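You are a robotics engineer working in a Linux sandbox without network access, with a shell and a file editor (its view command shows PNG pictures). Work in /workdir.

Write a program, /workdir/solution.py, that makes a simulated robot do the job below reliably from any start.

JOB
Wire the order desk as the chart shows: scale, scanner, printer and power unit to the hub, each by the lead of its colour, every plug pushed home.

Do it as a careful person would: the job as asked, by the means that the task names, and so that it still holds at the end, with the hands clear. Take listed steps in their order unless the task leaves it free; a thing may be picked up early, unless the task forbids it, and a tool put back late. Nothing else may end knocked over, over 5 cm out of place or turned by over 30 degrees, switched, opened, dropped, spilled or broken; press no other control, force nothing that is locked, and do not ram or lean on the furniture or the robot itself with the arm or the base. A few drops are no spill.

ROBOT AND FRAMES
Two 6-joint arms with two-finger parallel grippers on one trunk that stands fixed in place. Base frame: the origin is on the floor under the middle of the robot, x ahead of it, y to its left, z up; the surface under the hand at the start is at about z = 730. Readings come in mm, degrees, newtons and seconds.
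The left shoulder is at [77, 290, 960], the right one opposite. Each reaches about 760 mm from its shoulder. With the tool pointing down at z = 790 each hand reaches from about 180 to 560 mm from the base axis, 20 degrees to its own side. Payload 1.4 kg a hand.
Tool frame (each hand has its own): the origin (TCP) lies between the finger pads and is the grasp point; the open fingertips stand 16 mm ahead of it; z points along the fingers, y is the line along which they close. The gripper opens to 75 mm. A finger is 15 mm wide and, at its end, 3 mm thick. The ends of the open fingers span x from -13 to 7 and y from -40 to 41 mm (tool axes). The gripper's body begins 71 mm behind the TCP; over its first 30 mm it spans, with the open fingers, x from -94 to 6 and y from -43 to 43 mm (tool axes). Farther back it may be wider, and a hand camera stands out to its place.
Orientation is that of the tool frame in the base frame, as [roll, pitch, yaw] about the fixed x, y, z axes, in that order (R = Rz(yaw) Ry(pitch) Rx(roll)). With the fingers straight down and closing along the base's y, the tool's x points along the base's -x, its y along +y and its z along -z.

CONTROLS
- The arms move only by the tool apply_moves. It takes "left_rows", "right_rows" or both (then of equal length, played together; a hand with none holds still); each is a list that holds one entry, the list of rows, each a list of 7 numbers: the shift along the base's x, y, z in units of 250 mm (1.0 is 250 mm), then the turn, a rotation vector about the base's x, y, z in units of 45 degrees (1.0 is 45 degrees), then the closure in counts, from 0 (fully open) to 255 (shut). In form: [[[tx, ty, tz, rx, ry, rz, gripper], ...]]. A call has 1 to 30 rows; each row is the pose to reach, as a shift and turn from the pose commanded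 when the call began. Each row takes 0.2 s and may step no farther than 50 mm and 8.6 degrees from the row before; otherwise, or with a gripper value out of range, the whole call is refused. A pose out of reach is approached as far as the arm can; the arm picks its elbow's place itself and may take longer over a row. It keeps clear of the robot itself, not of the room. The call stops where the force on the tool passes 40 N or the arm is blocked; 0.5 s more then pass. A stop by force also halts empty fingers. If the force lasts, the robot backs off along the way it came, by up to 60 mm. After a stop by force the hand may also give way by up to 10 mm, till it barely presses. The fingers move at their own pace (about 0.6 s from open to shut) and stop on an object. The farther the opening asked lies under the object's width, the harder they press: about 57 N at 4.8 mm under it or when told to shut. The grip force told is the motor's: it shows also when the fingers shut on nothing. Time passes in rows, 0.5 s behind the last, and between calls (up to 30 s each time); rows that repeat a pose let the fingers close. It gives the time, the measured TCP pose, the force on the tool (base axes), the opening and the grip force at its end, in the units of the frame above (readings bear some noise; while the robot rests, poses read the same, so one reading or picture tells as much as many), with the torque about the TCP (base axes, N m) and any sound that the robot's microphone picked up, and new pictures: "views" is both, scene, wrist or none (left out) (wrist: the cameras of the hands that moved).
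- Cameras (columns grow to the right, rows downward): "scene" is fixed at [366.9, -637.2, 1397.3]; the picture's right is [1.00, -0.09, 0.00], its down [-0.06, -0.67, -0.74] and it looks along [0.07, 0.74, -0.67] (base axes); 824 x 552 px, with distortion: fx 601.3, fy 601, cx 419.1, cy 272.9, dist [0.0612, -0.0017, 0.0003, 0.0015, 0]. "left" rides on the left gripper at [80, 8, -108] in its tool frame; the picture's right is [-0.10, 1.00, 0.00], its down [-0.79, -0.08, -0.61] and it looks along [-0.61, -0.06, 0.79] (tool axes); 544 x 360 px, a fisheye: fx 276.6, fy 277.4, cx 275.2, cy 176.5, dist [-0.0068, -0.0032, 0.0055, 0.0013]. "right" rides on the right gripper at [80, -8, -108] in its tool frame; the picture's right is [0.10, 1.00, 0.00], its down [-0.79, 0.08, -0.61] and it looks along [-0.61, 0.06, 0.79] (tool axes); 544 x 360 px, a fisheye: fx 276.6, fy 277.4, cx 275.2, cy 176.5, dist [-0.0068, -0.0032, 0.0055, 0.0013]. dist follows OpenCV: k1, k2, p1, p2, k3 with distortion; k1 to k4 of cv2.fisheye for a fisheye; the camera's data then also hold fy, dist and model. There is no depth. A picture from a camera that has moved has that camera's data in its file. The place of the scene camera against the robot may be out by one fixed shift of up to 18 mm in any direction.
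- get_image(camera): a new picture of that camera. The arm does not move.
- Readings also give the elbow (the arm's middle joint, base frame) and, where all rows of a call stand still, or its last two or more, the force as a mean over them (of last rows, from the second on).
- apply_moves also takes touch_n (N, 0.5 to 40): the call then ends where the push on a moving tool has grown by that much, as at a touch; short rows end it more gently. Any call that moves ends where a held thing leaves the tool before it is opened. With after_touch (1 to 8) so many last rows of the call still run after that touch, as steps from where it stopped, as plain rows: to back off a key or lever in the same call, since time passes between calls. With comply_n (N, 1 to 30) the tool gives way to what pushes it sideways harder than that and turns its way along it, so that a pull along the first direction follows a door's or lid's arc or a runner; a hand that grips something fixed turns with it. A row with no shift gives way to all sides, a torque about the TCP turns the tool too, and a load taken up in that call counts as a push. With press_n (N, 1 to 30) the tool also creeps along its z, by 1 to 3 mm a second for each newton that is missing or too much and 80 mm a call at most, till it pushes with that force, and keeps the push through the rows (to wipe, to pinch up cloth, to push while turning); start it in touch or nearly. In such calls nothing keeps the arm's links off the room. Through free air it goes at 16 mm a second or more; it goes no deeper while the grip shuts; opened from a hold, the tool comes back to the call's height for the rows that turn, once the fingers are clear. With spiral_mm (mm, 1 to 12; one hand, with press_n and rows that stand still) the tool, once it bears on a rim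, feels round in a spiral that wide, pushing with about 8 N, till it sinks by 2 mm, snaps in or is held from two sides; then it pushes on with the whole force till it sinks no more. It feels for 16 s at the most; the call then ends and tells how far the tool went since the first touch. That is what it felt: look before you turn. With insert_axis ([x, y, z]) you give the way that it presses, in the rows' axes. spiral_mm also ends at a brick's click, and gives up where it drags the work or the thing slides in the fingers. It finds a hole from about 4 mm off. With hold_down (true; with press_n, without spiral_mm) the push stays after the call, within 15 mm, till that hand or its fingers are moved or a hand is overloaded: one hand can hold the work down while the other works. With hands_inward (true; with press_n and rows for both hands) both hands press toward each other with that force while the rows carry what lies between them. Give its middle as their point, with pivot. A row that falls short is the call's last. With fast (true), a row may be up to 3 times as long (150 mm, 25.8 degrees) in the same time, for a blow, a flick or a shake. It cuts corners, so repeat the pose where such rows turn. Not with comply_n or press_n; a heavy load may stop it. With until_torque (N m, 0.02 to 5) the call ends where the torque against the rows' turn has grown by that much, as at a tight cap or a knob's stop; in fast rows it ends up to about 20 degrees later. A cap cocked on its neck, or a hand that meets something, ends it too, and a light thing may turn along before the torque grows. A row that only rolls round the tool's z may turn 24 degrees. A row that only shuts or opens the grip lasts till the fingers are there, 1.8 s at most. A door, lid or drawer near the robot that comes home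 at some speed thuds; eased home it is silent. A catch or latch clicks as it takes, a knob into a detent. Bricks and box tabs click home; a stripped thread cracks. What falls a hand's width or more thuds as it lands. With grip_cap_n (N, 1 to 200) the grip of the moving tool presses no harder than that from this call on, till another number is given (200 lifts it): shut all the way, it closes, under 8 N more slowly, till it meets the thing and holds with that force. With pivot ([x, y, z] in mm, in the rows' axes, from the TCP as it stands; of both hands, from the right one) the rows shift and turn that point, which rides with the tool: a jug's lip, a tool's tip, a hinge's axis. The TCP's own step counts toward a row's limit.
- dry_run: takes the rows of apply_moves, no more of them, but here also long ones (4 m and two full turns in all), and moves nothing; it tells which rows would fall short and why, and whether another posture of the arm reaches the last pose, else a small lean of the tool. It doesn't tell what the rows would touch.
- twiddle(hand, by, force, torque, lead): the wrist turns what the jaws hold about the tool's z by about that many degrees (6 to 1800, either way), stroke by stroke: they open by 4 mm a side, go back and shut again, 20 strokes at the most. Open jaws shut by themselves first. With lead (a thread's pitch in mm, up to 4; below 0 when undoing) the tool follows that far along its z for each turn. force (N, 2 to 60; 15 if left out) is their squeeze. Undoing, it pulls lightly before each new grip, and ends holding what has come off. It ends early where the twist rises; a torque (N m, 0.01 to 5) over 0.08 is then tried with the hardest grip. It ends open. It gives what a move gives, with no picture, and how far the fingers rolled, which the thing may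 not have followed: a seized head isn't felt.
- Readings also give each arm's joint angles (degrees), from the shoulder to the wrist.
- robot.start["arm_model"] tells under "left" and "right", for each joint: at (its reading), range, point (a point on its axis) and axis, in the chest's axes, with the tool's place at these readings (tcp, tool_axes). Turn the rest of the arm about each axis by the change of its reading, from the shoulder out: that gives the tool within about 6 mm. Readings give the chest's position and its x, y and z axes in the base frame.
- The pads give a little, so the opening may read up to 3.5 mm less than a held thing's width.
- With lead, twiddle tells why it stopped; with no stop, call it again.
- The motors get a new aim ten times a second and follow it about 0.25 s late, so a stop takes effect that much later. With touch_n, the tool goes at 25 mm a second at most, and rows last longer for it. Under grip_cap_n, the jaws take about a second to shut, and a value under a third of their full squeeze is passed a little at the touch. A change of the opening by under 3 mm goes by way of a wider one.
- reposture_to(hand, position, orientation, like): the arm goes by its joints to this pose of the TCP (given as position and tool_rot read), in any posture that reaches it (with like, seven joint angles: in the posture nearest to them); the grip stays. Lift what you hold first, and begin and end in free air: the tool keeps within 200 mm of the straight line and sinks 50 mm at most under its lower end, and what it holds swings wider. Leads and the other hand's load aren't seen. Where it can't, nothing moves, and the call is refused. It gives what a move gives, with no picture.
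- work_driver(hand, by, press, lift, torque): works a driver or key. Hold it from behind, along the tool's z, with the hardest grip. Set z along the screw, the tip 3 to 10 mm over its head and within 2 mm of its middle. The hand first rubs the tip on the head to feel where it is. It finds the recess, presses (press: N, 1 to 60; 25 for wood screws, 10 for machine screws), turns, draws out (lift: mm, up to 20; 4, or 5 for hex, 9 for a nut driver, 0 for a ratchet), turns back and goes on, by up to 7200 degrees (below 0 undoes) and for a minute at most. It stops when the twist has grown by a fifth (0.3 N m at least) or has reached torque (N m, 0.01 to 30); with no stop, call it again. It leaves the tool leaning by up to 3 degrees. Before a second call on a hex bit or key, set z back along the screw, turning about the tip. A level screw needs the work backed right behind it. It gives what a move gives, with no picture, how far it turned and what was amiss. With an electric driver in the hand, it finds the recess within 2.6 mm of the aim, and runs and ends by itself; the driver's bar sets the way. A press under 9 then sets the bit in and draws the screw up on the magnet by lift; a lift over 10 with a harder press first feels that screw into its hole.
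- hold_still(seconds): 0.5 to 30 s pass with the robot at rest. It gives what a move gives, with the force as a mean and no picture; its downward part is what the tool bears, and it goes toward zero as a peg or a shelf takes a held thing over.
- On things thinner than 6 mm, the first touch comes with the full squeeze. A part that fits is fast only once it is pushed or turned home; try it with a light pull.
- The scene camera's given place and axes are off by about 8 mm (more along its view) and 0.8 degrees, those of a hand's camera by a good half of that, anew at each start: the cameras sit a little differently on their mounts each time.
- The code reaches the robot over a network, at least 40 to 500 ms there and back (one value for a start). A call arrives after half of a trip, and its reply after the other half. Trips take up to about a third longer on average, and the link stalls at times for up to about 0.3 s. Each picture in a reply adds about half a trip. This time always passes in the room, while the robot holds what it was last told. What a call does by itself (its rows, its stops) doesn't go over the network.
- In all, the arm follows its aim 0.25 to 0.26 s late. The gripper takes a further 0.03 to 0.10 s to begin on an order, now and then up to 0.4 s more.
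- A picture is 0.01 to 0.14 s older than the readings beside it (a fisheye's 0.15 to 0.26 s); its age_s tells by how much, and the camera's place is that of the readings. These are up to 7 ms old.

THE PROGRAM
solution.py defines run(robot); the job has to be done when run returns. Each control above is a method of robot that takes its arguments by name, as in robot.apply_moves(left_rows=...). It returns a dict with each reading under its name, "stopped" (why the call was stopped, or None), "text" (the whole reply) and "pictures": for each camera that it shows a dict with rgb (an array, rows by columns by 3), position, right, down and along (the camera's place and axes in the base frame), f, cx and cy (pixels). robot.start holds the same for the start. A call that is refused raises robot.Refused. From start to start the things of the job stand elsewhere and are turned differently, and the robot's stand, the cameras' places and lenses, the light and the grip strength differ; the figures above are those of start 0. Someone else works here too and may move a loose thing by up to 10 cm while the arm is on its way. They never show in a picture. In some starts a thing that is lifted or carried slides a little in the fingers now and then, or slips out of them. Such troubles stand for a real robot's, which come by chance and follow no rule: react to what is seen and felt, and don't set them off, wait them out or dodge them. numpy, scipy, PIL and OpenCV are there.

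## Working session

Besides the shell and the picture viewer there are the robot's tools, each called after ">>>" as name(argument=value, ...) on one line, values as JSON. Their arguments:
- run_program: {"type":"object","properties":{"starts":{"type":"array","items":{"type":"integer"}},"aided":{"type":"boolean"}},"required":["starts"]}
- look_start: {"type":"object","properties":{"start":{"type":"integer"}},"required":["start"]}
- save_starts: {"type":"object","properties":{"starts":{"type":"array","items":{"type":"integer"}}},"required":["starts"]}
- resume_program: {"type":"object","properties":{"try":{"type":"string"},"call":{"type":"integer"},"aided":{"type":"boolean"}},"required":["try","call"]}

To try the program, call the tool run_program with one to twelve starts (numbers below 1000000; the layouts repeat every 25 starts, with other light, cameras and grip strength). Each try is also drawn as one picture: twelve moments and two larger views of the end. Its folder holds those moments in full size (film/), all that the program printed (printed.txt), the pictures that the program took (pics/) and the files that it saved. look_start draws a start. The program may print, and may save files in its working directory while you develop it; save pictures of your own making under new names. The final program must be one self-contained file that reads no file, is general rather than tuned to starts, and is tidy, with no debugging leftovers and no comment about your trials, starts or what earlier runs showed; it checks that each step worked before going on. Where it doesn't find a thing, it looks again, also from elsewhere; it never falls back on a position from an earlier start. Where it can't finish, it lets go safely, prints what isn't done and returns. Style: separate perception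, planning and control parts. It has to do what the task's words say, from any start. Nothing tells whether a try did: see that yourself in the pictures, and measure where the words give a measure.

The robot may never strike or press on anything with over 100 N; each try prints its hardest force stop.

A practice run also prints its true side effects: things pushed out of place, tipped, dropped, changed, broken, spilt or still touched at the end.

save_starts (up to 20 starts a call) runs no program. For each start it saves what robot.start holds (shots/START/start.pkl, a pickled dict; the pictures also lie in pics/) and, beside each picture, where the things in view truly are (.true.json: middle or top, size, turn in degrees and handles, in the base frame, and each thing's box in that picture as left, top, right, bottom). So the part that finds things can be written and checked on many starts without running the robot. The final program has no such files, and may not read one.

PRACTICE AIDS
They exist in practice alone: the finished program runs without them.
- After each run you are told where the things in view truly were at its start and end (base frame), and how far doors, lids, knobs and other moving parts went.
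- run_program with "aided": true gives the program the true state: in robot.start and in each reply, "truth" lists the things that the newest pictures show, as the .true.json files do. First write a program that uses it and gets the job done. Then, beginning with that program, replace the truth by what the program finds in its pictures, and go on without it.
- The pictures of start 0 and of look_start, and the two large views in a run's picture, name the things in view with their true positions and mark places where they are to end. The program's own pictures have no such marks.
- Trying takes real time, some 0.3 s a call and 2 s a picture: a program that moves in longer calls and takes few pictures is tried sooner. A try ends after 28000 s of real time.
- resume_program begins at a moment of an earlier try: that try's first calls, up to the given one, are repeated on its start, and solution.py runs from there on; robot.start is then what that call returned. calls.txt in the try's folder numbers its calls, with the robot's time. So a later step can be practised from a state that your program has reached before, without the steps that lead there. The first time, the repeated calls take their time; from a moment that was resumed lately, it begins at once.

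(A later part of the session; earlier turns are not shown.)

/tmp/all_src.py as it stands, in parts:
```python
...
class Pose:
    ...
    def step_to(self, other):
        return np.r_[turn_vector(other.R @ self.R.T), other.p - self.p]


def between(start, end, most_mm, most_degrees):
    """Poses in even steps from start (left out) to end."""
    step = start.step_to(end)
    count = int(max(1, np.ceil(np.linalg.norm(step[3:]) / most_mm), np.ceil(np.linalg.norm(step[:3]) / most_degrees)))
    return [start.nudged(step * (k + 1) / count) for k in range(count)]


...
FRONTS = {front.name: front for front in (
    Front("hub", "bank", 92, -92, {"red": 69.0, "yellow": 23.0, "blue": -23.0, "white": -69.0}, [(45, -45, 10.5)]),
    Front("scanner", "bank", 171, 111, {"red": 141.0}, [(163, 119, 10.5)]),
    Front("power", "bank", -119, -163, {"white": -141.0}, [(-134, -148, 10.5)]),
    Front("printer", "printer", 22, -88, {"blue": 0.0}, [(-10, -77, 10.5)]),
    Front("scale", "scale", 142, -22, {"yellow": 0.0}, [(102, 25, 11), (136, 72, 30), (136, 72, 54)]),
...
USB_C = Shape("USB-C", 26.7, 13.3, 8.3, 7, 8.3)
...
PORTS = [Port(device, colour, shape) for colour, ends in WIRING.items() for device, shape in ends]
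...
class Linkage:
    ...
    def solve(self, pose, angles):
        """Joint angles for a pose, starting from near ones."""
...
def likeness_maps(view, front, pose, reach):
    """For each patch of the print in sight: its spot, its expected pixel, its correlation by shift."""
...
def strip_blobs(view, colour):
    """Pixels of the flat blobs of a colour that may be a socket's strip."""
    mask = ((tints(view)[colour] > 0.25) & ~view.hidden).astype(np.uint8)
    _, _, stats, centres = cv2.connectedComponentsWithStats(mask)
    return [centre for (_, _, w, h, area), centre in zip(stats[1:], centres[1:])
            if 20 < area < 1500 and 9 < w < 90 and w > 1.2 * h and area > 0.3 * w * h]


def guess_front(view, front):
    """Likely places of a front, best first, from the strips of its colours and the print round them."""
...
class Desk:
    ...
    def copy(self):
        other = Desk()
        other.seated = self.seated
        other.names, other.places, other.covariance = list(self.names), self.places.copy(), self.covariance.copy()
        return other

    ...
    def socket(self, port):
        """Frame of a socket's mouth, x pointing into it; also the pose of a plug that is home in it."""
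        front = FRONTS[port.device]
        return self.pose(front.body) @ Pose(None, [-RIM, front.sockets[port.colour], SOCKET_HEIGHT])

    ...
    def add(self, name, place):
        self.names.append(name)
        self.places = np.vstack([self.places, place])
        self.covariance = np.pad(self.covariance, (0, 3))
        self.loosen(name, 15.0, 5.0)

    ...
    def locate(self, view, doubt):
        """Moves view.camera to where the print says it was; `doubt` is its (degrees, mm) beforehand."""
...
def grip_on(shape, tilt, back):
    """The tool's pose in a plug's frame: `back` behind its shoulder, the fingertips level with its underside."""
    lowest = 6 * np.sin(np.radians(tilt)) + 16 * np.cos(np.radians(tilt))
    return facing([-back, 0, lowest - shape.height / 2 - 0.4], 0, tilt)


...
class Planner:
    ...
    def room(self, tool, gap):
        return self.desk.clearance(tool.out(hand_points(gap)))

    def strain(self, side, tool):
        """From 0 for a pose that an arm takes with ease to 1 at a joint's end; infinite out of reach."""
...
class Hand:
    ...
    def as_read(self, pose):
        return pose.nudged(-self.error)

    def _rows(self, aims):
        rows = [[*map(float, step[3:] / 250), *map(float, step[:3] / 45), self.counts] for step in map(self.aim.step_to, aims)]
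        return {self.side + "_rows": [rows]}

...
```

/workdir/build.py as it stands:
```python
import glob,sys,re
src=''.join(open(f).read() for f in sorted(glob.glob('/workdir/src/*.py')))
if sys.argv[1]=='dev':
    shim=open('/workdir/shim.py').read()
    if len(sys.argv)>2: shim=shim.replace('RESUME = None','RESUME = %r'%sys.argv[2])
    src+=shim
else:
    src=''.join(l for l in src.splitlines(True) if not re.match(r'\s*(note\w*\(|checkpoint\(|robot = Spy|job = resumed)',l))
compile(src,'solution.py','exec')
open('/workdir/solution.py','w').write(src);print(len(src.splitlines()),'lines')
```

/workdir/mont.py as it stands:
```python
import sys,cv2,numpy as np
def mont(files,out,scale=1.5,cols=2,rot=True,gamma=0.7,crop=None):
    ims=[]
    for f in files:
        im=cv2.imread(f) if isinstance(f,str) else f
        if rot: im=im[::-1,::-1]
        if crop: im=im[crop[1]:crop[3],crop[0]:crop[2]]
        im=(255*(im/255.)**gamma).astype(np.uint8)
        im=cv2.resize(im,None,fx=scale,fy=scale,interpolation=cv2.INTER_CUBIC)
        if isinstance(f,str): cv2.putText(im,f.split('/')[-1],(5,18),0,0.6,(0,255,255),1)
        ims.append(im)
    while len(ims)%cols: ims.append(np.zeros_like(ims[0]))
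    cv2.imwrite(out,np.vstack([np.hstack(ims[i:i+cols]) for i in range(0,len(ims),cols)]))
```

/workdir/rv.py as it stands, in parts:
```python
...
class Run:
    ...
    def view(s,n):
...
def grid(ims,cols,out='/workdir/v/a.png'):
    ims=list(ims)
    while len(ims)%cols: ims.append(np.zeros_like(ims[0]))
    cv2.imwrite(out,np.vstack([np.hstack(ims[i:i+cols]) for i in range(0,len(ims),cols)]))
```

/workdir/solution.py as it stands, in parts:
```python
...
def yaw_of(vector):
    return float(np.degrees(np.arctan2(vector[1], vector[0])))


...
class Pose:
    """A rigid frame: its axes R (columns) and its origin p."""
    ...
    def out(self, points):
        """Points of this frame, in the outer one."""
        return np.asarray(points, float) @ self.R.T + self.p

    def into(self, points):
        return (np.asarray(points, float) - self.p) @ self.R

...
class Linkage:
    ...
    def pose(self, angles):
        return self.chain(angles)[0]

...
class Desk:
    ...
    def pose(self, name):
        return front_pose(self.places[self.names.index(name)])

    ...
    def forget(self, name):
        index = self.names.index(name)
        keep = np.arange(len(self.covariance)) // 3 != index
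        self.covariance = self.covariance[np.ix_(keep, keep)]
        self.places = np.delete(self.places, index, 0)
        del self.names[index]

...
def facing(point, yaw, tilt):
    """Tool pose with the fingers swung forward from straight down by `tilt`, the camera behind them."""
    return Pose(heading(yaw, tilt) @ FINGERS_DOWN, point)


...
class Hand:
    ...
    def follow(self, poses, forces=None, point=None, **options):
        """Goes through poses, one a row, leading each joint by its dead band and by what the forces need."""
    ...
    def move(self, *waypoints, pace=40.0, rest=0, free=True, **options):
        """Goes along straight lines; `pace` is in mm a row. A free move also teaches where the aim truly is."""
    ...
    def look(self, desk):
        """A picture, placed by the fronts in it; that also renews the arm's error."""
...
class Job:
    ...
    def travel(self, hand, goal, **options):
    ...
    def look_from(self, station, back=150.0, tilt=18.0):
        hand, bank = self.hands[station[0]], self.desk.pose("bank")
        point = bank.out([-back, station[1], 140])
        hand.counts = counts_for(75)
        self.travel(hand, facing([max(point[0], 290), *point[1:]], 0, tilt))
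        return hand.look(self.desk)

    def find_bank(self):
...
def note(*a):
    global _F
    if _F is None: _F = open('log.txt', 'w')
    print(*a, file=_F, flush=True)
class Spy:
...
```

View /workdir/v/a.png

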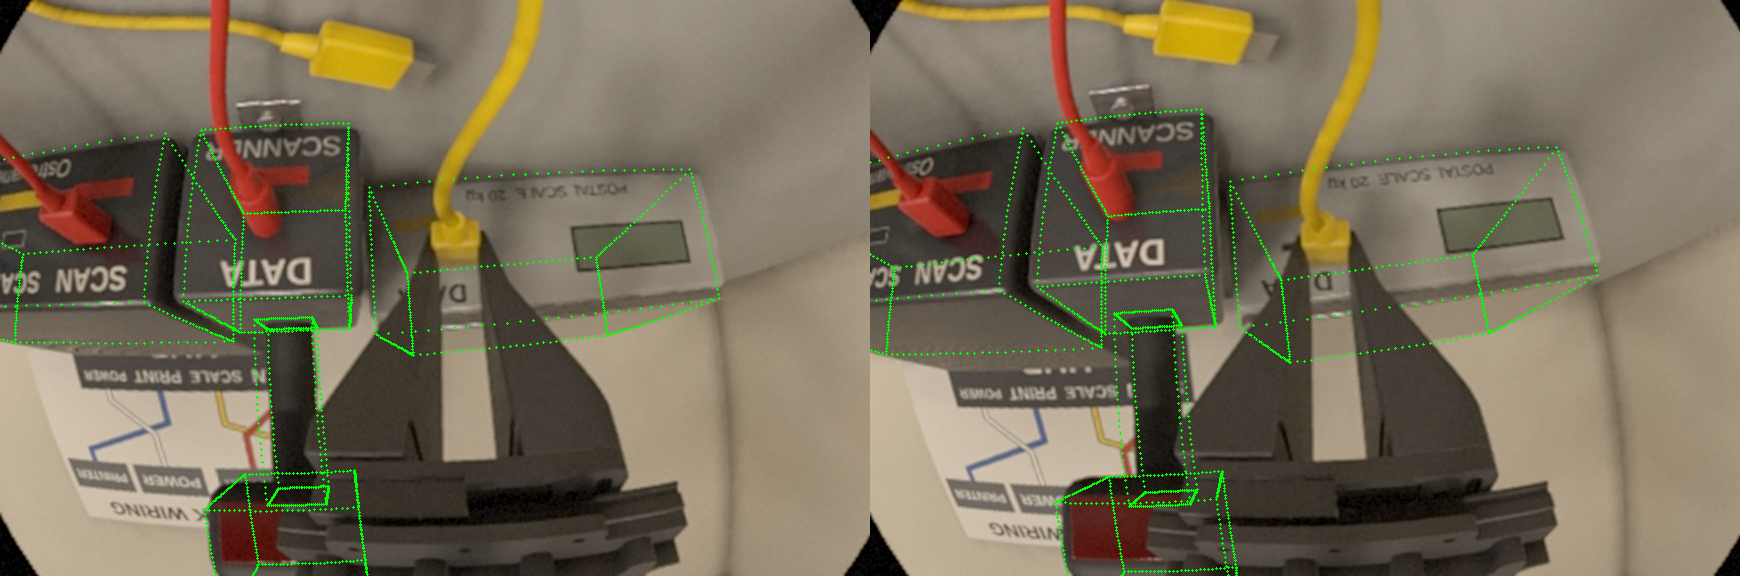

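```bash
cd /workdir && cp solution.py /workdir/sol_013.py && cp -r src src_013 && cat > probe.py <<'E'
import sys,subprocess
subprocess.run(['python','/workdir/build.py','dev']+sys.argv[2:])
open('/workdir/solution.py','a').write(open(sys.argv[1]).read())
E
cat > /tmp/p1.py <<'E'

def run(robot):
    robot = Spy(robot)
    job = Job(robot)
    job.find_bank()
    job.look_from(("left", 110)); job.look_from(("left", 300))
    hand, desk = job.hands["left"], job.desk
    def rep():
        B = desk.pose("bank"); S = B.inv @ desk.pose("scale")
        note("SCALE", S.p, "yaw %.1f" % yaw_of(S.R[:, 0]))
    rep()
    S = desk.pose("scale")
    def tool(depth, left):
        return S @ facing([depth, left, 42], 0, 55) @ Pose(None, [0, 0, -16])
    hand.counts = 255.0
    job.travel(hand, tool(-25, 120))
    hand.look(desk); S = desk.pose("scale"); rep()
    hand.move(tool(-6, 120), pace=5, rest=1)
    hand.move(tool(-1, 120), pace=2, free=False)
    for force in (5, 10, 13, 16, 19, 22, 25, 28):
        tip = S.into(hand.tool.out([0, 0, 16]))
        F = S.R @ np.array([force, 0.0, 0.0])
        st = hand.follow([tool(2, 120)] * 3, [F] * 3, [0, 0, 16])
        note("force", force, "tip", S.into(hand.tool.out([0, 0, 16])), st)
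        if st: break
    hand.follow([tool(0, 120)] * 4, [F * k for k in (.6, .3, .1, 0)], [0, 0, 16])
    hand.move(tool(-30, 120), pace=8)
    desk.forget("scale"); job.look_from(("left", 300)); rep()
E
python probe.py /tmp/p1.py
```

```text
1694 lines
```

>>> run_program(starts=[0,4], aided=true)

```text
start 0: the program ran to its end; ended at 39 s after 26 calls; force stops 0; side effects: none; picture: runs/014_start0/film.png
truly, at the start (base frame, mm): red lead middle [350.0, 150.0, 733.0]; red plug middle [445.0, 164.0, 736.0], turned -104.0 degrees; red plug middle [426.0, 95.0, 735.0], turned -103.0 degrees; yellow lead middle [396.0, 335.0, 732.0]; yellow plug middle [500.0, 415.0, 734.0], turned -95.0 degrees; yellow plug middle [486.0, 239.0, 735.0], turned -95.0 degrees; blue lead middle [348.0, -180.0, 732.0]; blue plug middle [433.0, -283.0, 736.0], turned -99.0 degrees; blue plug middle [462.0, -109.0, 736.0], turned -99.0 degrees; white lead middle [397.0, 35.0, 733.0]; white plug middle [477.0, -14.0, 736.0], turned -99.0 degrees; white plug middle [489.0, 56.0, 736.0], turned -100.0 degrees; slip printer middle [635.0, -228.0, 794.0], turned -97.0 degrees
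truly, at the end (base frame, mm): red lead middle [350.0, 150.0, 733.0]; red plug middle [445.0, 164.0, 736.0], turned -104.0 degrees; red plug middle [426.0, 95.0, 735.0], turned -103.0 degrees; yellow lead middle [396.0, 335.0, 732.0]; yellow plug middle [500.0, 415.0, 734.0], turned -95.0 degrees; yellow plug middle [486.0, 239.0, 735.0], turned -95.0 degrees; blue lead middle [348.0, -180.0, 732.0]; blue plug middle [433.0, -283.0, 736.0], turned -99.0 degrees; blue plug middle [462.0, -109.0, 736.0], turned -99.0 degrees; white lead middle [397.0, 35.0, 733.0]; white plug middle [477.0, -14.0, 736.0], turned -99.0 degrees; white plug middle [489.0, 56.0, 736.0], turned -100.0 degrees; postal scale middle [664.0, 347.0, 768.0], turned -78.0 degrees; slip printer middle [635.0, -228.0, 794.0], turned -97.0 degrees

start 4: the program crashed; ended at 10 s after 8 calls; force stops 0; side effects: none; picture: runs/014_start4/film.png
truly, at the start (base frame, mm): red lead middle [337.0, 201.0, 733.0]; red plug middle [432.0, 208.0, 736.0], turned -108.0 degrees; red plug middle [408.0, 140.0, 735.0], turned -108.0 degrees; yellow lead middle [350.0, 362.0, 732.0]; yellow plug middle [442.0, 455.0, 734.0], turned -87.0 degrees; yellow plug middle [452.0, 279.0, 735.0], turned -87.0 degrees; blue lead middle [262.0, -57.0, 732.0]; blue plug middle [366.0, -140.0, 736.0], turned -87.0 degrees; blue plug middle [358.0, 36.0, 736.0], turned -87.0 degrees; white lead middle [401.0, -8.0, 733.0]; white plug middle [492.0, -30.0, 736.0], turned -82.0 degrees; white plug middle [482.0, 41.0, 736.0], turned -82.0 degrees; postal scale middle [622.0, 407.0, 768.0], turned -61.0 degrees; slip printer middle [657.0, -185.0, 794.0], turned -106.0 degrees
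truly, at the end (base frame, mm): red lead middle [337.0, 201.0, 733.0]; red plug middle [432.0, 208.0, 736.0], turned -108.0 degrees; red plug middle [408.0, 140.0, 735.0], turned -108.0 degrees; yellow lead middle [350.0, 362.0, 732.0]; yellow plug middle [442.0, 455.0, 734.0], turned -87.0 degrees; yellow plug middle [452.0, 279.0, 735.0], turned -87.0 degrees; blue lead middle [262.0, -57.0, 732.0]; blue plug middle [366.0, -140.0, 736.0], turned -87.0 degrees; blue plug middle [358.0, 36.0, 736.0], turned -87.0 degrees; white lead middle [401.0, -8.0, 733.0]; white plug middle [492.0, -30.0, 736.0], turned -82.0 degrees; white plug middle [482.0, 41.0, 736.0], turned -82.0 degrees; postal scale middle [622.0, 407.0, 768.0], turned -61.0 degrees; slip printer middle [657.0, -185.0, 794.0], turned -106.0 degrees
Traceback (most recent call last):
  File "solution.py", line 1705, in run
    rep()
    ~~~^^
  File "solution.py", line 1703, in rep
    B = desk.pose("bank"); S = B.inv @ desk.pose("scale")
                                       ~~~~~~~~~^^^^^^^^^
  File "solution.py", line 682, in pose
    return front_pose(self.places[self.names.index(name)])
                                  ~~~~~~~~~~~~~~~~^^^^^^
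ValueError: 'scale' is not in list
```

```bash
cd /workdir && cut -c1-260 runs/014_start0/log.txt | tail -32; cut -c1-200 runs/014_start4/log.txt; cat > /tmp/q.py <<'E'
exec(open('/workdir/rv.py').read())
r=Run('014_start4')
ims=[]
for l in r.looks[-2:]:
    v=r.view(l['n']);im=np.clip(v.rgb,0,255).astype(np.uint8);im=(255*(im/255)**.7).astype(np.uint8)[::-1,::-1,::-1].copy()
    ims.append(cv2.resize(im,None,fx=1.4,fy=1.4,interpolation=cv2.INTER_CUBIC))
    print(v.desk.places,[ (b.round(0)) for b in strip_blobs(v,'yellow')],guess_front(v,FRONTS['scale']))
grid(ims,2)
E
python /tmp/q.py
```

```text
    #3 t=5 r 4 [291.1, -148.0, 883.0] F [1.2, 0.8, 0.6] gap 75.1 
   look #4 r False [0. 0. 0. 0. 0. 0.]
    #5 t=8 l 5 [314.2, 120.8, 871.0] F [0.3, -0.4, 0.6] gap 75.1 
   look #6 l {'hub': 26, 'scanner': 8, 'power': 5} [ 0.    0.71  0.05 -0.02  0.01 -1.99]
    #7 t=11 r 5 [310.2, -119.3, 869.3] F [1.1, 1.0, 0.5] gap 75.1 
   look #8 r {'hub': 9, 'scanner': 10, 'power': 9} [-1.84  1.45  0.71  1.53 -4.72 -1.26]
    #9 t=13 r 2 [308.6, -186.2, 869.3] F [-0.9, -0.4, -0.5] gap 75.1 
    #10 t=15 l 5 [385.8, 162.3, 869.9] F [-1.4, 0.9, -0.8] gap 75.1 
   look #11 l {'hub': 22, 'scanner': 11, 'power': 8} [-0.55  0.39 -1.92 -2.34  1.81 -0.19]
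    #12 t=18 l 7 [383.6, 348.5, 868.0] F [-0.5, 0.2, -0.1] gap 75.1 
   look #13 l {'hub': 26, 'scanner': 10, 'scale': 26} [-1.29 -0.33 -1.89 -4.5  -0.77  3.  ]
SCALE [ 53.47 210.26   0.  ] yaw 13.8
    #14 t=21 l 8 [526.0, 370.2, 780.0] F [0.4, 0.6, 0.3] gap 0.0 
   look #15 l {'scanner': 2, 'scale': 24} [ 0.81  0.62 -2.86 -4.17  4.05 -1.14]
SCALE [ 53.26 210.09   0.  ] yaw 13.8
    #16 t=24 l 5 [542.7, 369.9, 781.6] F [-0.8, -0.3, 1.2] gap 0.0 
    #17 t=25 l 3 [544.7, 370.3, 781.1] F [-5.7, -1.0, 3.0] gap 0.0 
    #18 t=26 l 3 [545.3, 371.6, 782.1] F [-12.2, -3.7, 7.7] gap 0.0 
force 5 tip [ -3.63 121.52  41.52] None
    #19 t=28 l 3 [546.5, 371.8, 783.5] F [-15.7, -3.3, 3.7] gap 0.0 
force 10 tip [ -2.37 121.44  42.99] None
    #20 t=29 l 3 [547.1, 371.8, 784.3] F [-16.0, -3.9, 2.7] gap 0.0 
force 13 tip [ -1.77 121.31  43.81] None
    #21 t=31 l 3 [547.7, 372.1, 784.6] F [-21.8, -5.2, 4.6] gap 0.0 
force 16 tip [ -1.08 121.42  44.16] None
    #22 t=33 l 3 [544.5, 375.4, 780.1] F [0.1, -0.4, 0.7] gap 0.0 ['stopped in row 3 (left hand): the arm was blocked (hand on something outside); the commanded pose is now the measured one']
force 19 tip [ -3.5  125.71  39.46] stopped in row 3 (left hand): the arm was blocked (hand on something outside); the commanded pose is now the measured one
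    #23 t=35 l 6 [550.2, 374.2, 784.5] F [-3.8, -0.2, 3.5] gap 0.0 
    #24 t=36 l 4 [528.8, 367.1, 791.1] F [2.5, 0.4, -1.8] gap 0.0 
    #25 t=39 l 9 [396.9, 348.9, 878.9] F [0.1, -0.7, -1.1] gap 75.1 
   look #26 l {'hub': 24, 'scanner': 13, 'scale': 27} [-1.15 -0.27 -2.19 -4.16 -0.73  2.62]
SCALE [ 54.29 216.1    0.  ] yaw 11.7
    #1 t=2 l 5 [289.0, 150.3, 877.8] F [0.4, 0.1, 0.9] gap 75.0 
   look #2 l {'hub': 18} [-0.33 -2.25  0.15 -0.13 -0.01  1.76]
    #3 t=4 r 5 [291.4, -150.2, 881.4] F [0.3, 0.7, 0.3] gap 75.0 
   look #4 r False [0. 0. 0. 0. 0. 0.]
    #5 t=7 l 5 [387.2, 210.4, 868.6] F [-0.8, -0.1, -1.1] gap 75.0 
   look #6 l {'hub': 21, 'scanner': 12, 'power': 9} [-0.55 -2.33 -0.15 -0.29 -0.31  3.33]
    #7 t=9 l 7 [389.7, 401.2, 868.2] F [-1.7, -1.3, -0.5] gap 75.0 
   look #8 l {'hub': 25, 'scanner': 11} [ 0.14 -2.4   0.31  0.34  1.07  3.68]
[[535.31  99.29  -0.79]] [array([213., 168.])] []
[[535.25  99.09  -0.49]] [array([ 86., 179.]), array([210., 185.])] [array([581.11, 307.78,  28.  ])]
```

View /workdir/v/a.png

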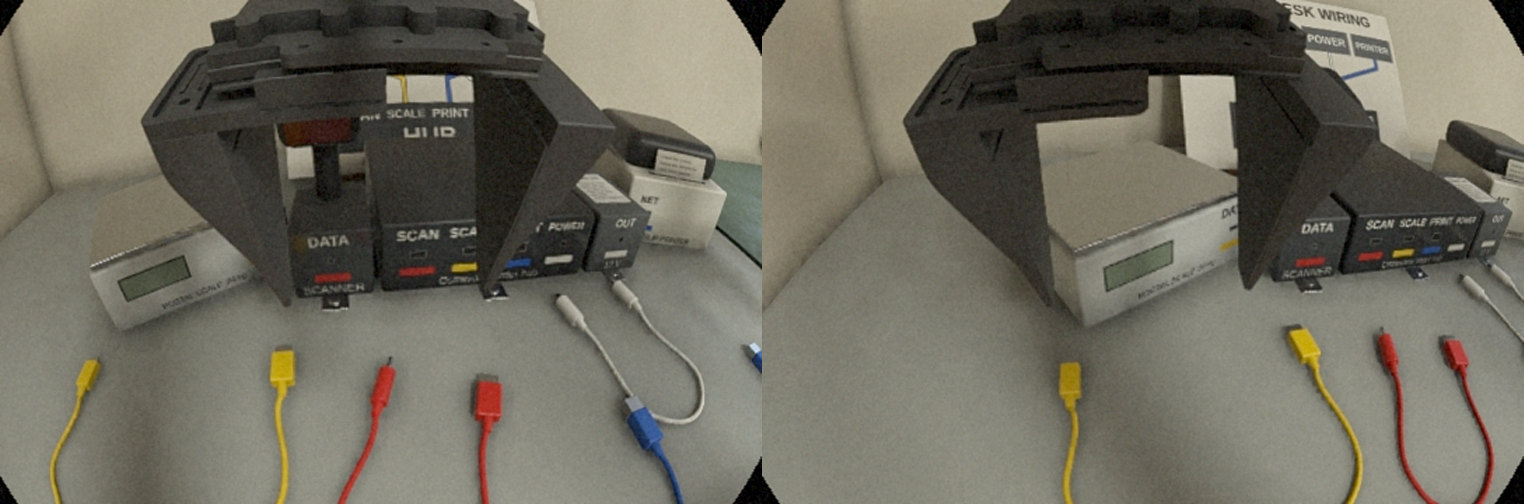

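```bash
cd /workdir && grep -h -B1 -A1 'short' runs/013_start*/log.txt | grep -E 'short|STEP' | cut -c1-250 | head -24; python - <<'E'
import pickle
st=pickle.load(open('/workdir/shots/0/start.pkl','rb'))
print(st['arm_model']['right']['range'],st['arm_model']['right']['at'])
print(st['arm_model']['right']['axis'],st['arm_model']['right']['point'],st['arm_model']['right']['tcp'])
E
grep -n -E '^ *(18|19|110|111) ' runs/013_start14/calls.txt | cut -c1-300; sed -n 1,4p runs/013_start14/calls.txt | cut -c1-300
```

```text
    #22 right hand would fall short: row 1, 2 (row 1: the arm can't take that pose from this posture; short by 10.0 mm and 51.0 degrees; no clear posture reaches the last pose from here)
STEP #259 t=392 real=724 white hub left tilt 42 cost 3.6 [492.  50. 736.] yaw 32 
    #260 left hand would fall short: row 1, 2 (row 1: the arm would meet the other arm; short by 99.0 mm and 12.0 degrees; no clear posture reaches the last pose from here)
    #272 left hand would fall short: row 1, 2 (row 1: joint 6 at its end (1 is at the shoulder); short by 33.0 mm and 170.0 degrees; another posture of the arm reaches the last pose)
STEP #339 t=516 real=909 white hub left tilt 42 cost 5.1 [493.  50. 736.] yaw 33 
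    #340 left hand would fall short: row 1, 2 (row 1: the arm would meet the other arm; short by 113.0 mm and 14.0 degrees; no clear posture reaches the last pose from here)
STEP #347 t=529 real=926 white hub left tilt 35 cost 5.7 [492.  49. 736.] yaw 33 RELAY [469. -19. 736.]
    #348 left hand would fall short: row 1, 2 (row 1: the arm would meet the other arm; short by 89.0 mm and 10.0 degrees; no clear posture reaches the last pose from here; it does with the tool turned by [-27
STEP #380 t=580 real=998 white hub left tilt 42 cost 5.6 [492.  50. 736.] yaw 34 
    #381 left hand would fall short: row 1, 2 (row 1: the arm would meet the other arm; short by 110.0 mm and 13.0 degrees; no clear posture reaches the last pose from here)
STEP #398 t=611 real=1038 white hub left tilt 35 cost 6.5 [492.  50. 736.] yaw 34 RELAY [469. -19. 736.]
    #399 left hand would fall short: row 1, 2 (row 1: the arm would meet the other arm; short by 90.0 mm and 10.0 degrees; no clear posture reaches the last pose from here; it does with the tool turned by [-27
    #469 right hand would fall short: row 1, 2 (row 1: joint 4, 6 at its end (1 is at the shoulder); short by 11.0 mm and 60.0 degrees; no clear posture reaches the last pose from here)
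    #547 left hand would fall short: row 1, 2 (row 1: joint 6 at its end (1 is at the shoulder); short by 33.0 mm and 169.0 degrees; another posture of the arm reaches the last pose)
STEP #553 t=840 real=1407 white hub left tilt 42 cost 7.5 [459. -12. 736.] yaw 20 
    #554 left hand would fall short: row 1, 2 (row 1: the arm would meet the other arm; short by 156.0 mm and 13.0 degrees; no clear posture reaches the last pose from here)
STEP #578 t=881 real=1459 white hub left tilt 20 cost 8.3 [460. -12. 736.] yaw 20 RELAY [469. -19. 736.]
    #579 left hand would fall short: row 1, 2 (row 1: the arm would meet the other arm; short by 131.0 mm and 7.0 degrees; no clear posture reaches the last pose from here)
    #632 right hand would fall short: row 1, 2 (row 1: joint 4, 6 at its end (1 is at the shoulder); short by 13.0 mm and 60.0 degrees; no clear posture reaches the last pose from here)
    #654 left hand would fall short: row 1, 2 (row 1: joint 6 at its end (1 is at the shoulder); short by 30.0 mm and 169.0 degrees; another posture of the arm reaches the last pose)
    #194 right hand would fall short: row 1, 2 (row 1: joint 6 at its end (1 is at the shoulder); short by 8.0 mm and 44.0 degrees; no clear posture reaches the last pose from here)
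    #204 right hand would fall short: row 1, 2 (row 1: joint 6 at its end (1 is at the shoulder); short by 10.0 mm and 56.0 degrees; no clear posture reaches the last pose from here)
STEP #206 t=370 real=754 yellow hub right tilt 42 cost 1.2 [343. 141. 735.] yaw 0 
    #207 right hand would fall short: row 1, 2 (row 1: the arm would meet the other arm; short by 39.0 mm and 2.0 degrees; no clear posture reaches the last pose from here; it does with the tool turned by [1.0
[[-148.0, 173.0], [-88.0, 118.0], [0.0, 0.0], [2.0, 175.0], [-88.0, 88.0], [2.0, 178.0], [-118.0, 118.0]] [31.64, 16.54, 0.0, 86.81, 76.49, 89.69, 31.42]
[[0.0, 0.0, 1.0], [-0.5246, 0.8514, 0.0], [0.0, 0.0, 0.0], [-0.5246, 0.8514, 0.0], [-0.5246, 0.8514, 0.0], [-0.8514, -0.5246, -0.0029], [-0.0004, 0.0061, -1.0]] [[60.0, -300.0, -40.9], [77.0, -289.5, 0.0], [77.0, -289.5, 0.0], [141.0, -250.1, 253.1], [355.7, -117.8, 254.9], [389.6, -97.0, 181.0], [355.9, -117.5, 145.6]] [311.9, -116.8, 14.6]
18:18 31.2 s apply_moves
19:19 31.3 s get_image
110:110 158.9 s dry_run
111:111 161.0 s apply_moves
1 1.7 s apply_moves
2 1.9 s get_image
3 5.0 s apply_moves
4 5.2 s get_image
```

```bash
cd /workdir && cat > /tmp/p1.py <<'E'

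def run(robot):
    robot = Spy(robot)
    job = Job(robot)
    job.find_bank()
    for s in job.STATIONS: job.look_from(s)
    hand, desk = job.hands["right"], job.desk
    B = desk.pose("bank")
    goal = facing(B.out([-60, 7, 55]), -8, 42)
    note("angles", hand.angles, "->", hand.linkage.solve(hand.as_read(goal), hand.angles), job.planner.strain("right", goal))
    note(robot.dry_run(**hand._rows([hand.as_read(goal)]))["text"])
    note(robot.dry_run(**hand._rows([hand.as_read(p) for p in between(hand.target, goal, 40, 7)]))["text"])
    job.travel(hand, goal)
    note("reached", hand.tool.step_to(goal), hand.angles)
    job.look_from(("left", 300))
    hand = job.hands["left"]
    def rep():
        B = desk.pose("bank"); S = B.inv @ desk.pose("scale")
        note("SCALE", S.p, "yaw %.1f" % yaw_of(S.R[:, 0]), "room", [round(job.planner.room(desk.socket(PORTS[4]) @ grip_on(USB_C, t, b), 13), 1) for t, b in ((42, 23), (50, 27))])
    for y in (200, 390):
        if "scale" not in desk.names: job.look_from(("left", y), 175, 10)
    rep()
    for k in range(2):
        S = desk.pose("scale")
        def tool(depth, left):
            return S @ facing([depth, left, 52], 0, 62) @ Pose(None, [0, 0, -16])
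        hand.counts = 255.0
        job.travel(hand, tool(-25, 120))
        hand.look(desk); S = desk.pose("scale")
        hand.move(tool(-8, 120), pace=5, rest=1)
        d = np.array([np.cos(.4), np.sin(.4), 0])
        poses = [tool(-4, 120)] * 3 + [tool(-4 + s * d[0], 120 + s * d[1]) for s in np.arange(2, 15, 2)]
        F = [S.R @ d * f for f in (4, 8, 11, 13, 14, 15, 15, 15, 15, 15)]
        st = hand.follow(poses, F, [0, 0, 16])
        note("tip", S.into(hand.tool.out([0, 0, 16])), st)
        if not st: hand.follow([poses[-1]] * 4, [F[-1] * k for k in (.6, .3, .1, 0)], [0, 0, 16])
        note("tip", S.into(hand.tool.out([0, 0, 16])))
        hand.move(tool(-30, 120), pace=8)
        desk.forget("scale")
        for y in (250, 200, 390):
            if "scale" not in desk.names: job.look_from(("left", y))
        rep()
E
python probe.py /tmp/p1.py
```

```text
1694 lines
```

>>> run_program(starts=[0,4], aided=true)

```text
start 0: the program ran to its end; ended at 65 s after 41 calls; force stops 0; side effects: none; picture: runs/015_start0/film.png
truly, at the start (base frame, mm): red lead middle [350.0, 150.0, 733.0]; red plug middle [445.0, 164.0, 736.0], turned -104.0 degrees; red plug middle [426.0, 95.0, 735.0], turned -103.0 degrees; yellow lead middle [396.0, 335.0, 732.0]; yellow plug middle [500.0, 415.0, 734.0], turned -95.0 degrees; yellow plug middle [486.0, 239.0, 735.0], turned -95.0 degrees; blue lead middle [348.0, -180.0, 732.0]; blue plug middle [433.0, -283.0, 736.0], turned -99.0 degrees; blue plug middle [462.0, -109.0, 736.0], turned -99.0 degrees; white lead middle [397.0, 35.0, 733.0]; white plug middle [477.0, -14.0, 736.0], turned -99.0 degrees; white plug middle [489.0, 56.0, 736.0], turned -100.0 degrees; slip printer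 middle [635.0, -228.0, 794.0], turned -97.0 degrees
truly, at the end (base frame, mm): red lead middle [350.0, 150.0, 733.0]; red plug middle [445.0, 164.0, 736.0], turned -104.0 degrees; red plug middle [426.0, 95.0, 735.0], turned -103.0 degrees; yellow lead middle [396.0, 335.0, 732.0]; yellow plug middle [500.0, 415.0, 734.0], turned -95.0 degrees; yellow plug middle [486.0, 239.0, 735.0], turned -95.0 degrees; blue lead middle [348.0, -180.0, 732.0]; blue plug middle [433.0, -283.0, 736.0], turned -99.0 degrees; blue plug middle [462.0, -109.0, 736.0], turned -99.0 degrees; white lead middle [397.0, 35.0, 733.0]; white plug middle [477.0, -14.0, 736.0], turned -99.0 degrees; white plug middle [489.0, 56.0, 736.0], turned -100.0 degrees; postal scale middle [680.0, 362.0, 768.0], turned -89.0 degrees; slip printer middle [635.0, -228.0, 794.0], turned -97.0 degrees

start 4: the program crashed; ended at 31 s after 24 calls; force stops 0; side effects: none; picture: runs/015_start4/film.png
truly, at the start (base frame, mm): red lead middle [337.0, 201.0, 733.0]; red plug middle [432.0, 208.0, 736.0], turned -108.0 degrees; red plug middle [408.0, 140.0, 735.0], turned -108.0 degrees; yellow lead middle [350.0, 362.0, 732.0]; yellow plug middle [442.0, 455.0, 734.0], turned -87.0 degrees; yellow plug middle [452.0, 279.0, 735.0], turned -87.0 degrees; blue lead middle [262.0, -57.0, 732.0]; blue plug middle [366.0, -140.0, 736.0], turned -87.0 degrees; blue plug middle [358.0, 36.0, 736.0], turned -87.0 degrees; white lead middle [401.0, -8.0, 733.0]; white plug middle [492.0, -30.0, 736.0], turned -82.0 degrees; white plug middle [482.0, 41.0, 736.0], turned -82.0 degrees; postal scale middle [622.0, 407.0, 768.0], turned -61.0 degrees; slip printer middle [657.0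, -185.0, 794.0], turned -106.0 degrees
truly, at the end (base frame, mm): red lead middle [337.0, 201.0, 733.0]; red plug middle [432.0, 208.0, 736.0], turned -108.0 degrees; red plug middle [408.0, 140.0, 735.0], turned -108.0 degrees; yellow lead middle [350.0, 362.0, 732.0]; yellow plug middle [442.0, 455.0, 734.0], turned -87.0 degrees; yellow plug middle [452.0, 279.0, 735.0], turned -87.0 degrees; blue lead middle [262.0, -57.0, 732.0]; blue plug middle [366.0, -140.0, 736.0], turned -87.0 degrees; blue plug middle [358.0, 36.0, 736.0], turned -87.0 degrees; white lead middle [401.0, -8.0, 733.0]; white plug middle [492.0, -30.0, 736.0], turned -82.0 degrees; white plug middle [482.0, 41.0, 736.0], turned -82.0 degrees; postal scale middle [622.0, 407.0, 768.0], turned -61.0 degrees; slip printer middle [657.0, -185.0, 794.0], turned -106.0 degrees
Traceback (most recent call last):
  File "solution.py", line 1716, in run
    rep()
    ~~~^^
  File "solution.py", line 1712, in rep
    B = desk.pose("bank"); S = B.inv @ desk.pose("scale")
                                       ~~~~~~~~~^^^^^^^^^
  File "solution.py", line 682, in pose
    return front_pose(self.places[self.names.index(name)])
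                                  ~~~~~~~~~~~~~~~~^^^^^^
ValueError: 'scale' is not in list
```

```bash
cd /workdir && for s in 0 4; do awk '/^angles/,0' runs/015_start$s/log.txt | grep -v look | cut -c1-250; done
```

```text
angles [ 15.77  11.71 116.78  32.41  94.07  17.53] -> [ 48.38  54.88  74.42  23.58 125.25  50.12] 0.0
every row is in reach
every row is in reach
    #20 t=27 l 3 [317.1, 406.9, 869.1] F [2.0, 1.1, 0.6] gap 75.1 
    #21 t=30 r 10 [470.2, 61.7, 782.1] F [0.6, -0.2, 0.0] gap 75.1 
reached [ 0.38 -0.52  0.17  1.69 -1.21  4.3 ] [ 48.58  55.82  73.35  24.62 125.27  50.62]
    #22 t=31 r 5 [305.0, 1.4, 872.9] F [2.2, 2.8, 1.0] gap 75.1 
    #23 t=33 l 5 [388.1, 351.7, 867.9] F [0.2, 0.9, 0.2] gap 75.1 
SCALE [ 53.38 210.29   0.  ] yaw 13.9 room [np.float64(-7.7), np.float64(-10.8)]
    #25 t=36 l 9 [524.4, 368.5, 786.1] F [-0.3, 0.1, 0.9] gap 0.0 
    #27 t=39 l 5 [539.7, 368.2, 788.6] F [-1.7, -0.6, 1.3] gap 0.0 
    #28 t=42 l 10 [556.4, 395.4, 798.8] F [-11.5, -6.0, 0.5] gap 0.0 
tip [ 14.27 142.48  59.76] None
    #29 t=43 l 4 [555.4, 380.3, 790.5] F [-0.1, 0.1, -2.0] gap 0.0 
tip [  9.29 127.4   51.05]
    #30 t=45 l 5 [518.1, 362.9, 791.3] F [1.6, -0.5, -0.5] gap 0.0 
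    #31 t=46 r 2 [304.6, -49.4, 872.0] F [1.2, 1.2, 0.6] gap 75.1 
    #32 t=49 l 10 [387.9, 296.7, 872.7] F [-1.0, -0.8, -0.3] gap 75.1 
SCALE [ 53.85 226.67   0.  ] yaw 8.1 room [np.float64(9.9), np.float64(8.6)]
    #34 t=53 l 9 [531.9, 391.6, 788.3] F [0.1, -0.3, 1.2] gap 0.0 
    #36 t=55 l 5 [553.8, 392.9, 791.1] F [-1.5, 0.4, 0.8] gap 0.0 
    #37 t=58 l 10 [573.7, 421.0, 801.4] F [-11.6, -5.6, -0.3] gap 0.0 
tip [ 16.75 145.43  63.19] None
    #38 t=60 l 5 [566.7, 400.2, 789.1] F [-0.5, -0.5, 0.4] gap 0.0 
tip [  6.3  124.95  50.18]
    #39 t=62 l 5 [531.9, 388.4, 791.1] F [2.0, 0.8, -1.9] gap 0.0 
    #40 t=64 l 10 [390.0, 299.0, 872.0] F [0.1, 0.0, -1.1] gap 74.7 
SCALE [ 56.67 245.79   0.  ] yaw 1.4 room [np.float64(11.0), np.float64(14.3)]
angles [ 24.71  13.1  114.49  32.78  94.88  24.65] -> [ 51.36  64.47  55.39  32.28 125.69  52.25] 0.0
every row is in reach
every row is in reach
    #15 t=18 l 3 [311.1, 455.4, 867.3] F [1.8, 0.7, -0.6] gap 75.0 
    #16 t=20 r 10 [473.8, 110.2, 782.1] F [-1.2, -2.1, 0.1] gap 75.0 
reached [ 0.71 -0.9  -0.22  4.52  2.87  6.43] [ 51.45  64.53  56.34  32.37 125.39  52.25]
    #17 t=22 r 5 [310.5, 57.5, 874.7] F [1.9, 2.4, -1.0] gap 75.0 
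    #18 t=24 l 5 [391.9, 399.3, 863.4] F [-1.6, 1.1, 1.0] gap 75.0 
    #20 t=26 r 3 [311.6, -42.6, 874.0] F [1.6, 1.5, 0.5] gap 75.0 
    #21 t=28 l 5 [366.4, 294.3, 863.4] F [-1.2, -0.4, -0.2] gap 75.0 
    #23 t=31 l 7 [360.7, 489.0, 865.6] F [-1.3, -0.8, -0.1] gap 75.0 
```

```bash
cd /workdir && cat > /tmp/q.py <<'E'
exec(open('/workdir/rv.py').read())
r=Run('015_start4')
ims=[]
for l in r.looks[-3:]:
    v=r.view(l['n']);im=np.clip(v.rgb,0,255).astype(np.uint8);im=(255*(im/255)**.7).astype(np.uint8)[::-1,::-1,::-1].copy()
    ims.append(im)
    G=guess_front(v,FRONTS['scale'])
    print(l['n'],v.located,[ (b.round(0)) for b in strip_blobs(v,'yellow')],G)
    for place in G+[np.array([569.,307,29])]:
        v=r.view(l['n']);D=v.desk.copy();D.add('scale',place);ok=D.locate(v,(1.1,3.));print('   ',place,ok,v.good,D.places[-1],len(FRONTS['scale'].patches),len(likeness_maps(v,FRONTS['scale'],D.pose('scale'),2)))
grid(ims,3)
E
python /tmp/q.py
```

```text
19 True [array([ 89., 181.]), array([214., 187.])] [array([584.44, 306.05,  28.  ])]
    [584.44 306.05  28.  ] True {'hub': 25, 'scanner': 10, 'scale': 13} [581.14 303.55  28.6 ] 35 30
    [569. 307.  29.] True {'hub': 25, 'scanner': 10, 'scale': 13} [581.04 303.59  28.61] 35 30
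22 True [array([296., 216.])] []
    [569. 307.  29.] True {'hub': 16, 'scanner': 12, 'power': 4, 'scale': 6} [579.86 304.48  28.54] 35 13
24 True [array([ 63., 212.])] []
    [569. 307.  29.] True {'hub': 4, 'scanner': 11, 'scale': 3} [579.03 304.17  28.39] 35 8
```

View /workdir/v/a.png

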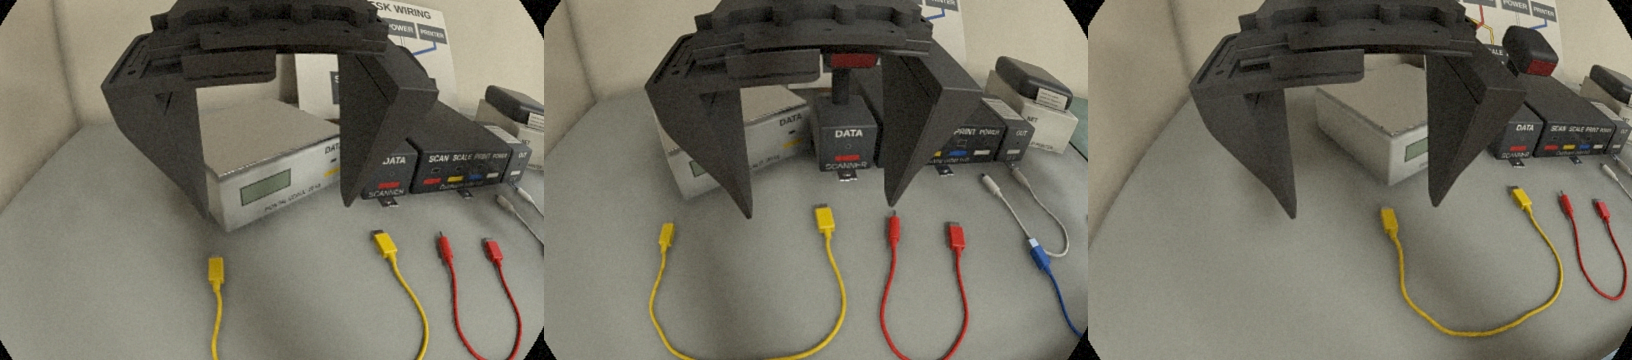

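```bash
cd /workdir && for p in '248/,/^STEP #259' '330/,/^STEP #339' '355/,/^STEP #370' '406/,/^STEP #423'; do awk "/^STEP #$p/" runs/013_start0/log.txt | cut -c1-200 | awk '/SETBACK/{print;exit}{print}'; done; cat > /tmp/q.py <<'E'
exec(open('/workdir/rv.py').read())
r=Run('013_start0')
ns=[l['n'] for l in r.looks]
pick=[min(n for n in ns if n>k) for k in (248,330,355,406)]+[[n for n in ns if n>k][1] for k in (355,406)]
ims=[]
for n in pick:
    v=r.view(n);im=np.clip(v.rgb,0,255).astype(np.uint8);im=(255*(im/255)**.7).astype(np.uint8)[::-1,::-1,::-1].copy();cv2.putText(im,str(n),(5,20),0,.6,(0,255,255),2);ims.append(im)
grid(ims,3)
E
python /tmp/q.py
```

```text
STEP #248 t=371 real=694 yellow hub right tilt 50 cost 3.5 [490. 222. 735.] yaw 76 
    #250 t=374 l 6 [312.5, 551.5, 869.1] F [-1.0, -1.3, -0.4] gap 74.7 
    #251 t=378 r 15 [480.6, 211.8, 785.2] F [-2.6, -2.1, 0.6] gap 27.8 
   look #252 r {'hub': 2, 'scanner': 5} [ -2.55   0.14   1.5    1.49  -6.82 -11.79]
  sight []
SETBACK the plug is not where it was seen
STEP #330 t=502 real=889 white hub right tilt 42 cost 5.7 [492.  50. 736.] yaw 32 
    #332 t=506 r 8 [479.0, 50.0, 786.9] F [-0.2, -0.1, 1.2] gap 23.3 
   look #333 r {'hub': 20, 'scanner': 6, 'power': 6, 'scale': 5} [-2.52  0.9   1.63  2.16 -6.1  -7.23]
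  sight []
SETBACK the plug is not where it was seen
STEP #355 t=541 real=942 white hub right tilt 35 cost 5.2 [492.  50. 736.] yaw 33 RELAY [469. -19. 736.]
    #357 t=545 r 8 [481.1, 50.4, 786.6] F [-1.8, -2.1, 0.5] gap 23.3 
   look #358 r {'hub': 19, 'power': 5, 'scale': 6} [-2.42  0.85  1.67  1.83 -6.08 -6.52]
  sight [('barrel', np.float32(0.61), array([-0.29, -0.21,  0.01]))]
    #359 t=547 r 2 [489.4, 55.8, 772.3] F [-2.7, -2.3, 0.7] gap 23.3 
    #360 t=548 r 2 [489.9, 56.6, 768.7] F [-3.1, -1.1, 3.0] gap 23.3 
    #361 t=550 r 3 [490.3, 57.4, 763.8] F [-2.6, -0.4, 4.5] gap 23.3 
  down [ 5.67  1.47 10.73] pitch -0.0
    #362 t=551 r 1 [493.3, 58.9, 765.9] F [-0.8, -0.8, 2.8] gap 0.0 
SETBACK the fingers do not hold the plug
STEP #406 t=623 real=1054 yellow hub left tilt 20 cost 6.5 [490. 222. 735.] yaw 76 RELAY [467.  73. 735.]
    #408 t=626 r 4 [309.0, -127.5, 874.2] F [1.8, 0.7, -0.3] gap 75.1 
    #409 t=630 l 13 [493.9, 218.8, 780.7] F [-2.4, 1.1, 1.3] gap 27.8 
   look #410 l {'hub': 3, 'scanner': 8, 'scale': 5} [-1.14  1.39 -1.82 -3.74 -1.14  0.89]
  sight [('USB-A', np.float32(0.75), array([-0.35,  0.22,  0.14])), ('USB-A', np.float32(0.7), array([-0.37,  0.19,  0.17]))]
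    #411 t=632 l 2 [503.3, 217.4, 772.2] F [1.7, -0.6, 2.4] gap 27.8 ['the left forearm leant on something, up to 12 N']
    #412 t=633 l 2 [505.9, 217.0, 770.5] F [0.0, -0.9, 3.0] gap 27.8 ['the left forearm leant on something, up to 15 N']
    #413 t=634 l 3 [507.4, 216.7, 769.4] F [-1.4, -0.5, 2.5] gap 27.8 ['the left forearm leant on something, up to 17 N']
  down [ -3.34 -15.16  23.21] pitch -0.5
    #414 t=635 l 1 [507.9, 216.5, 769.0] F [-1.1, -0.7, 1.7] gap 0.0 ['the left forearm leant on something, up to 16 N']
SETBACK the fingers do not hold the plug
```

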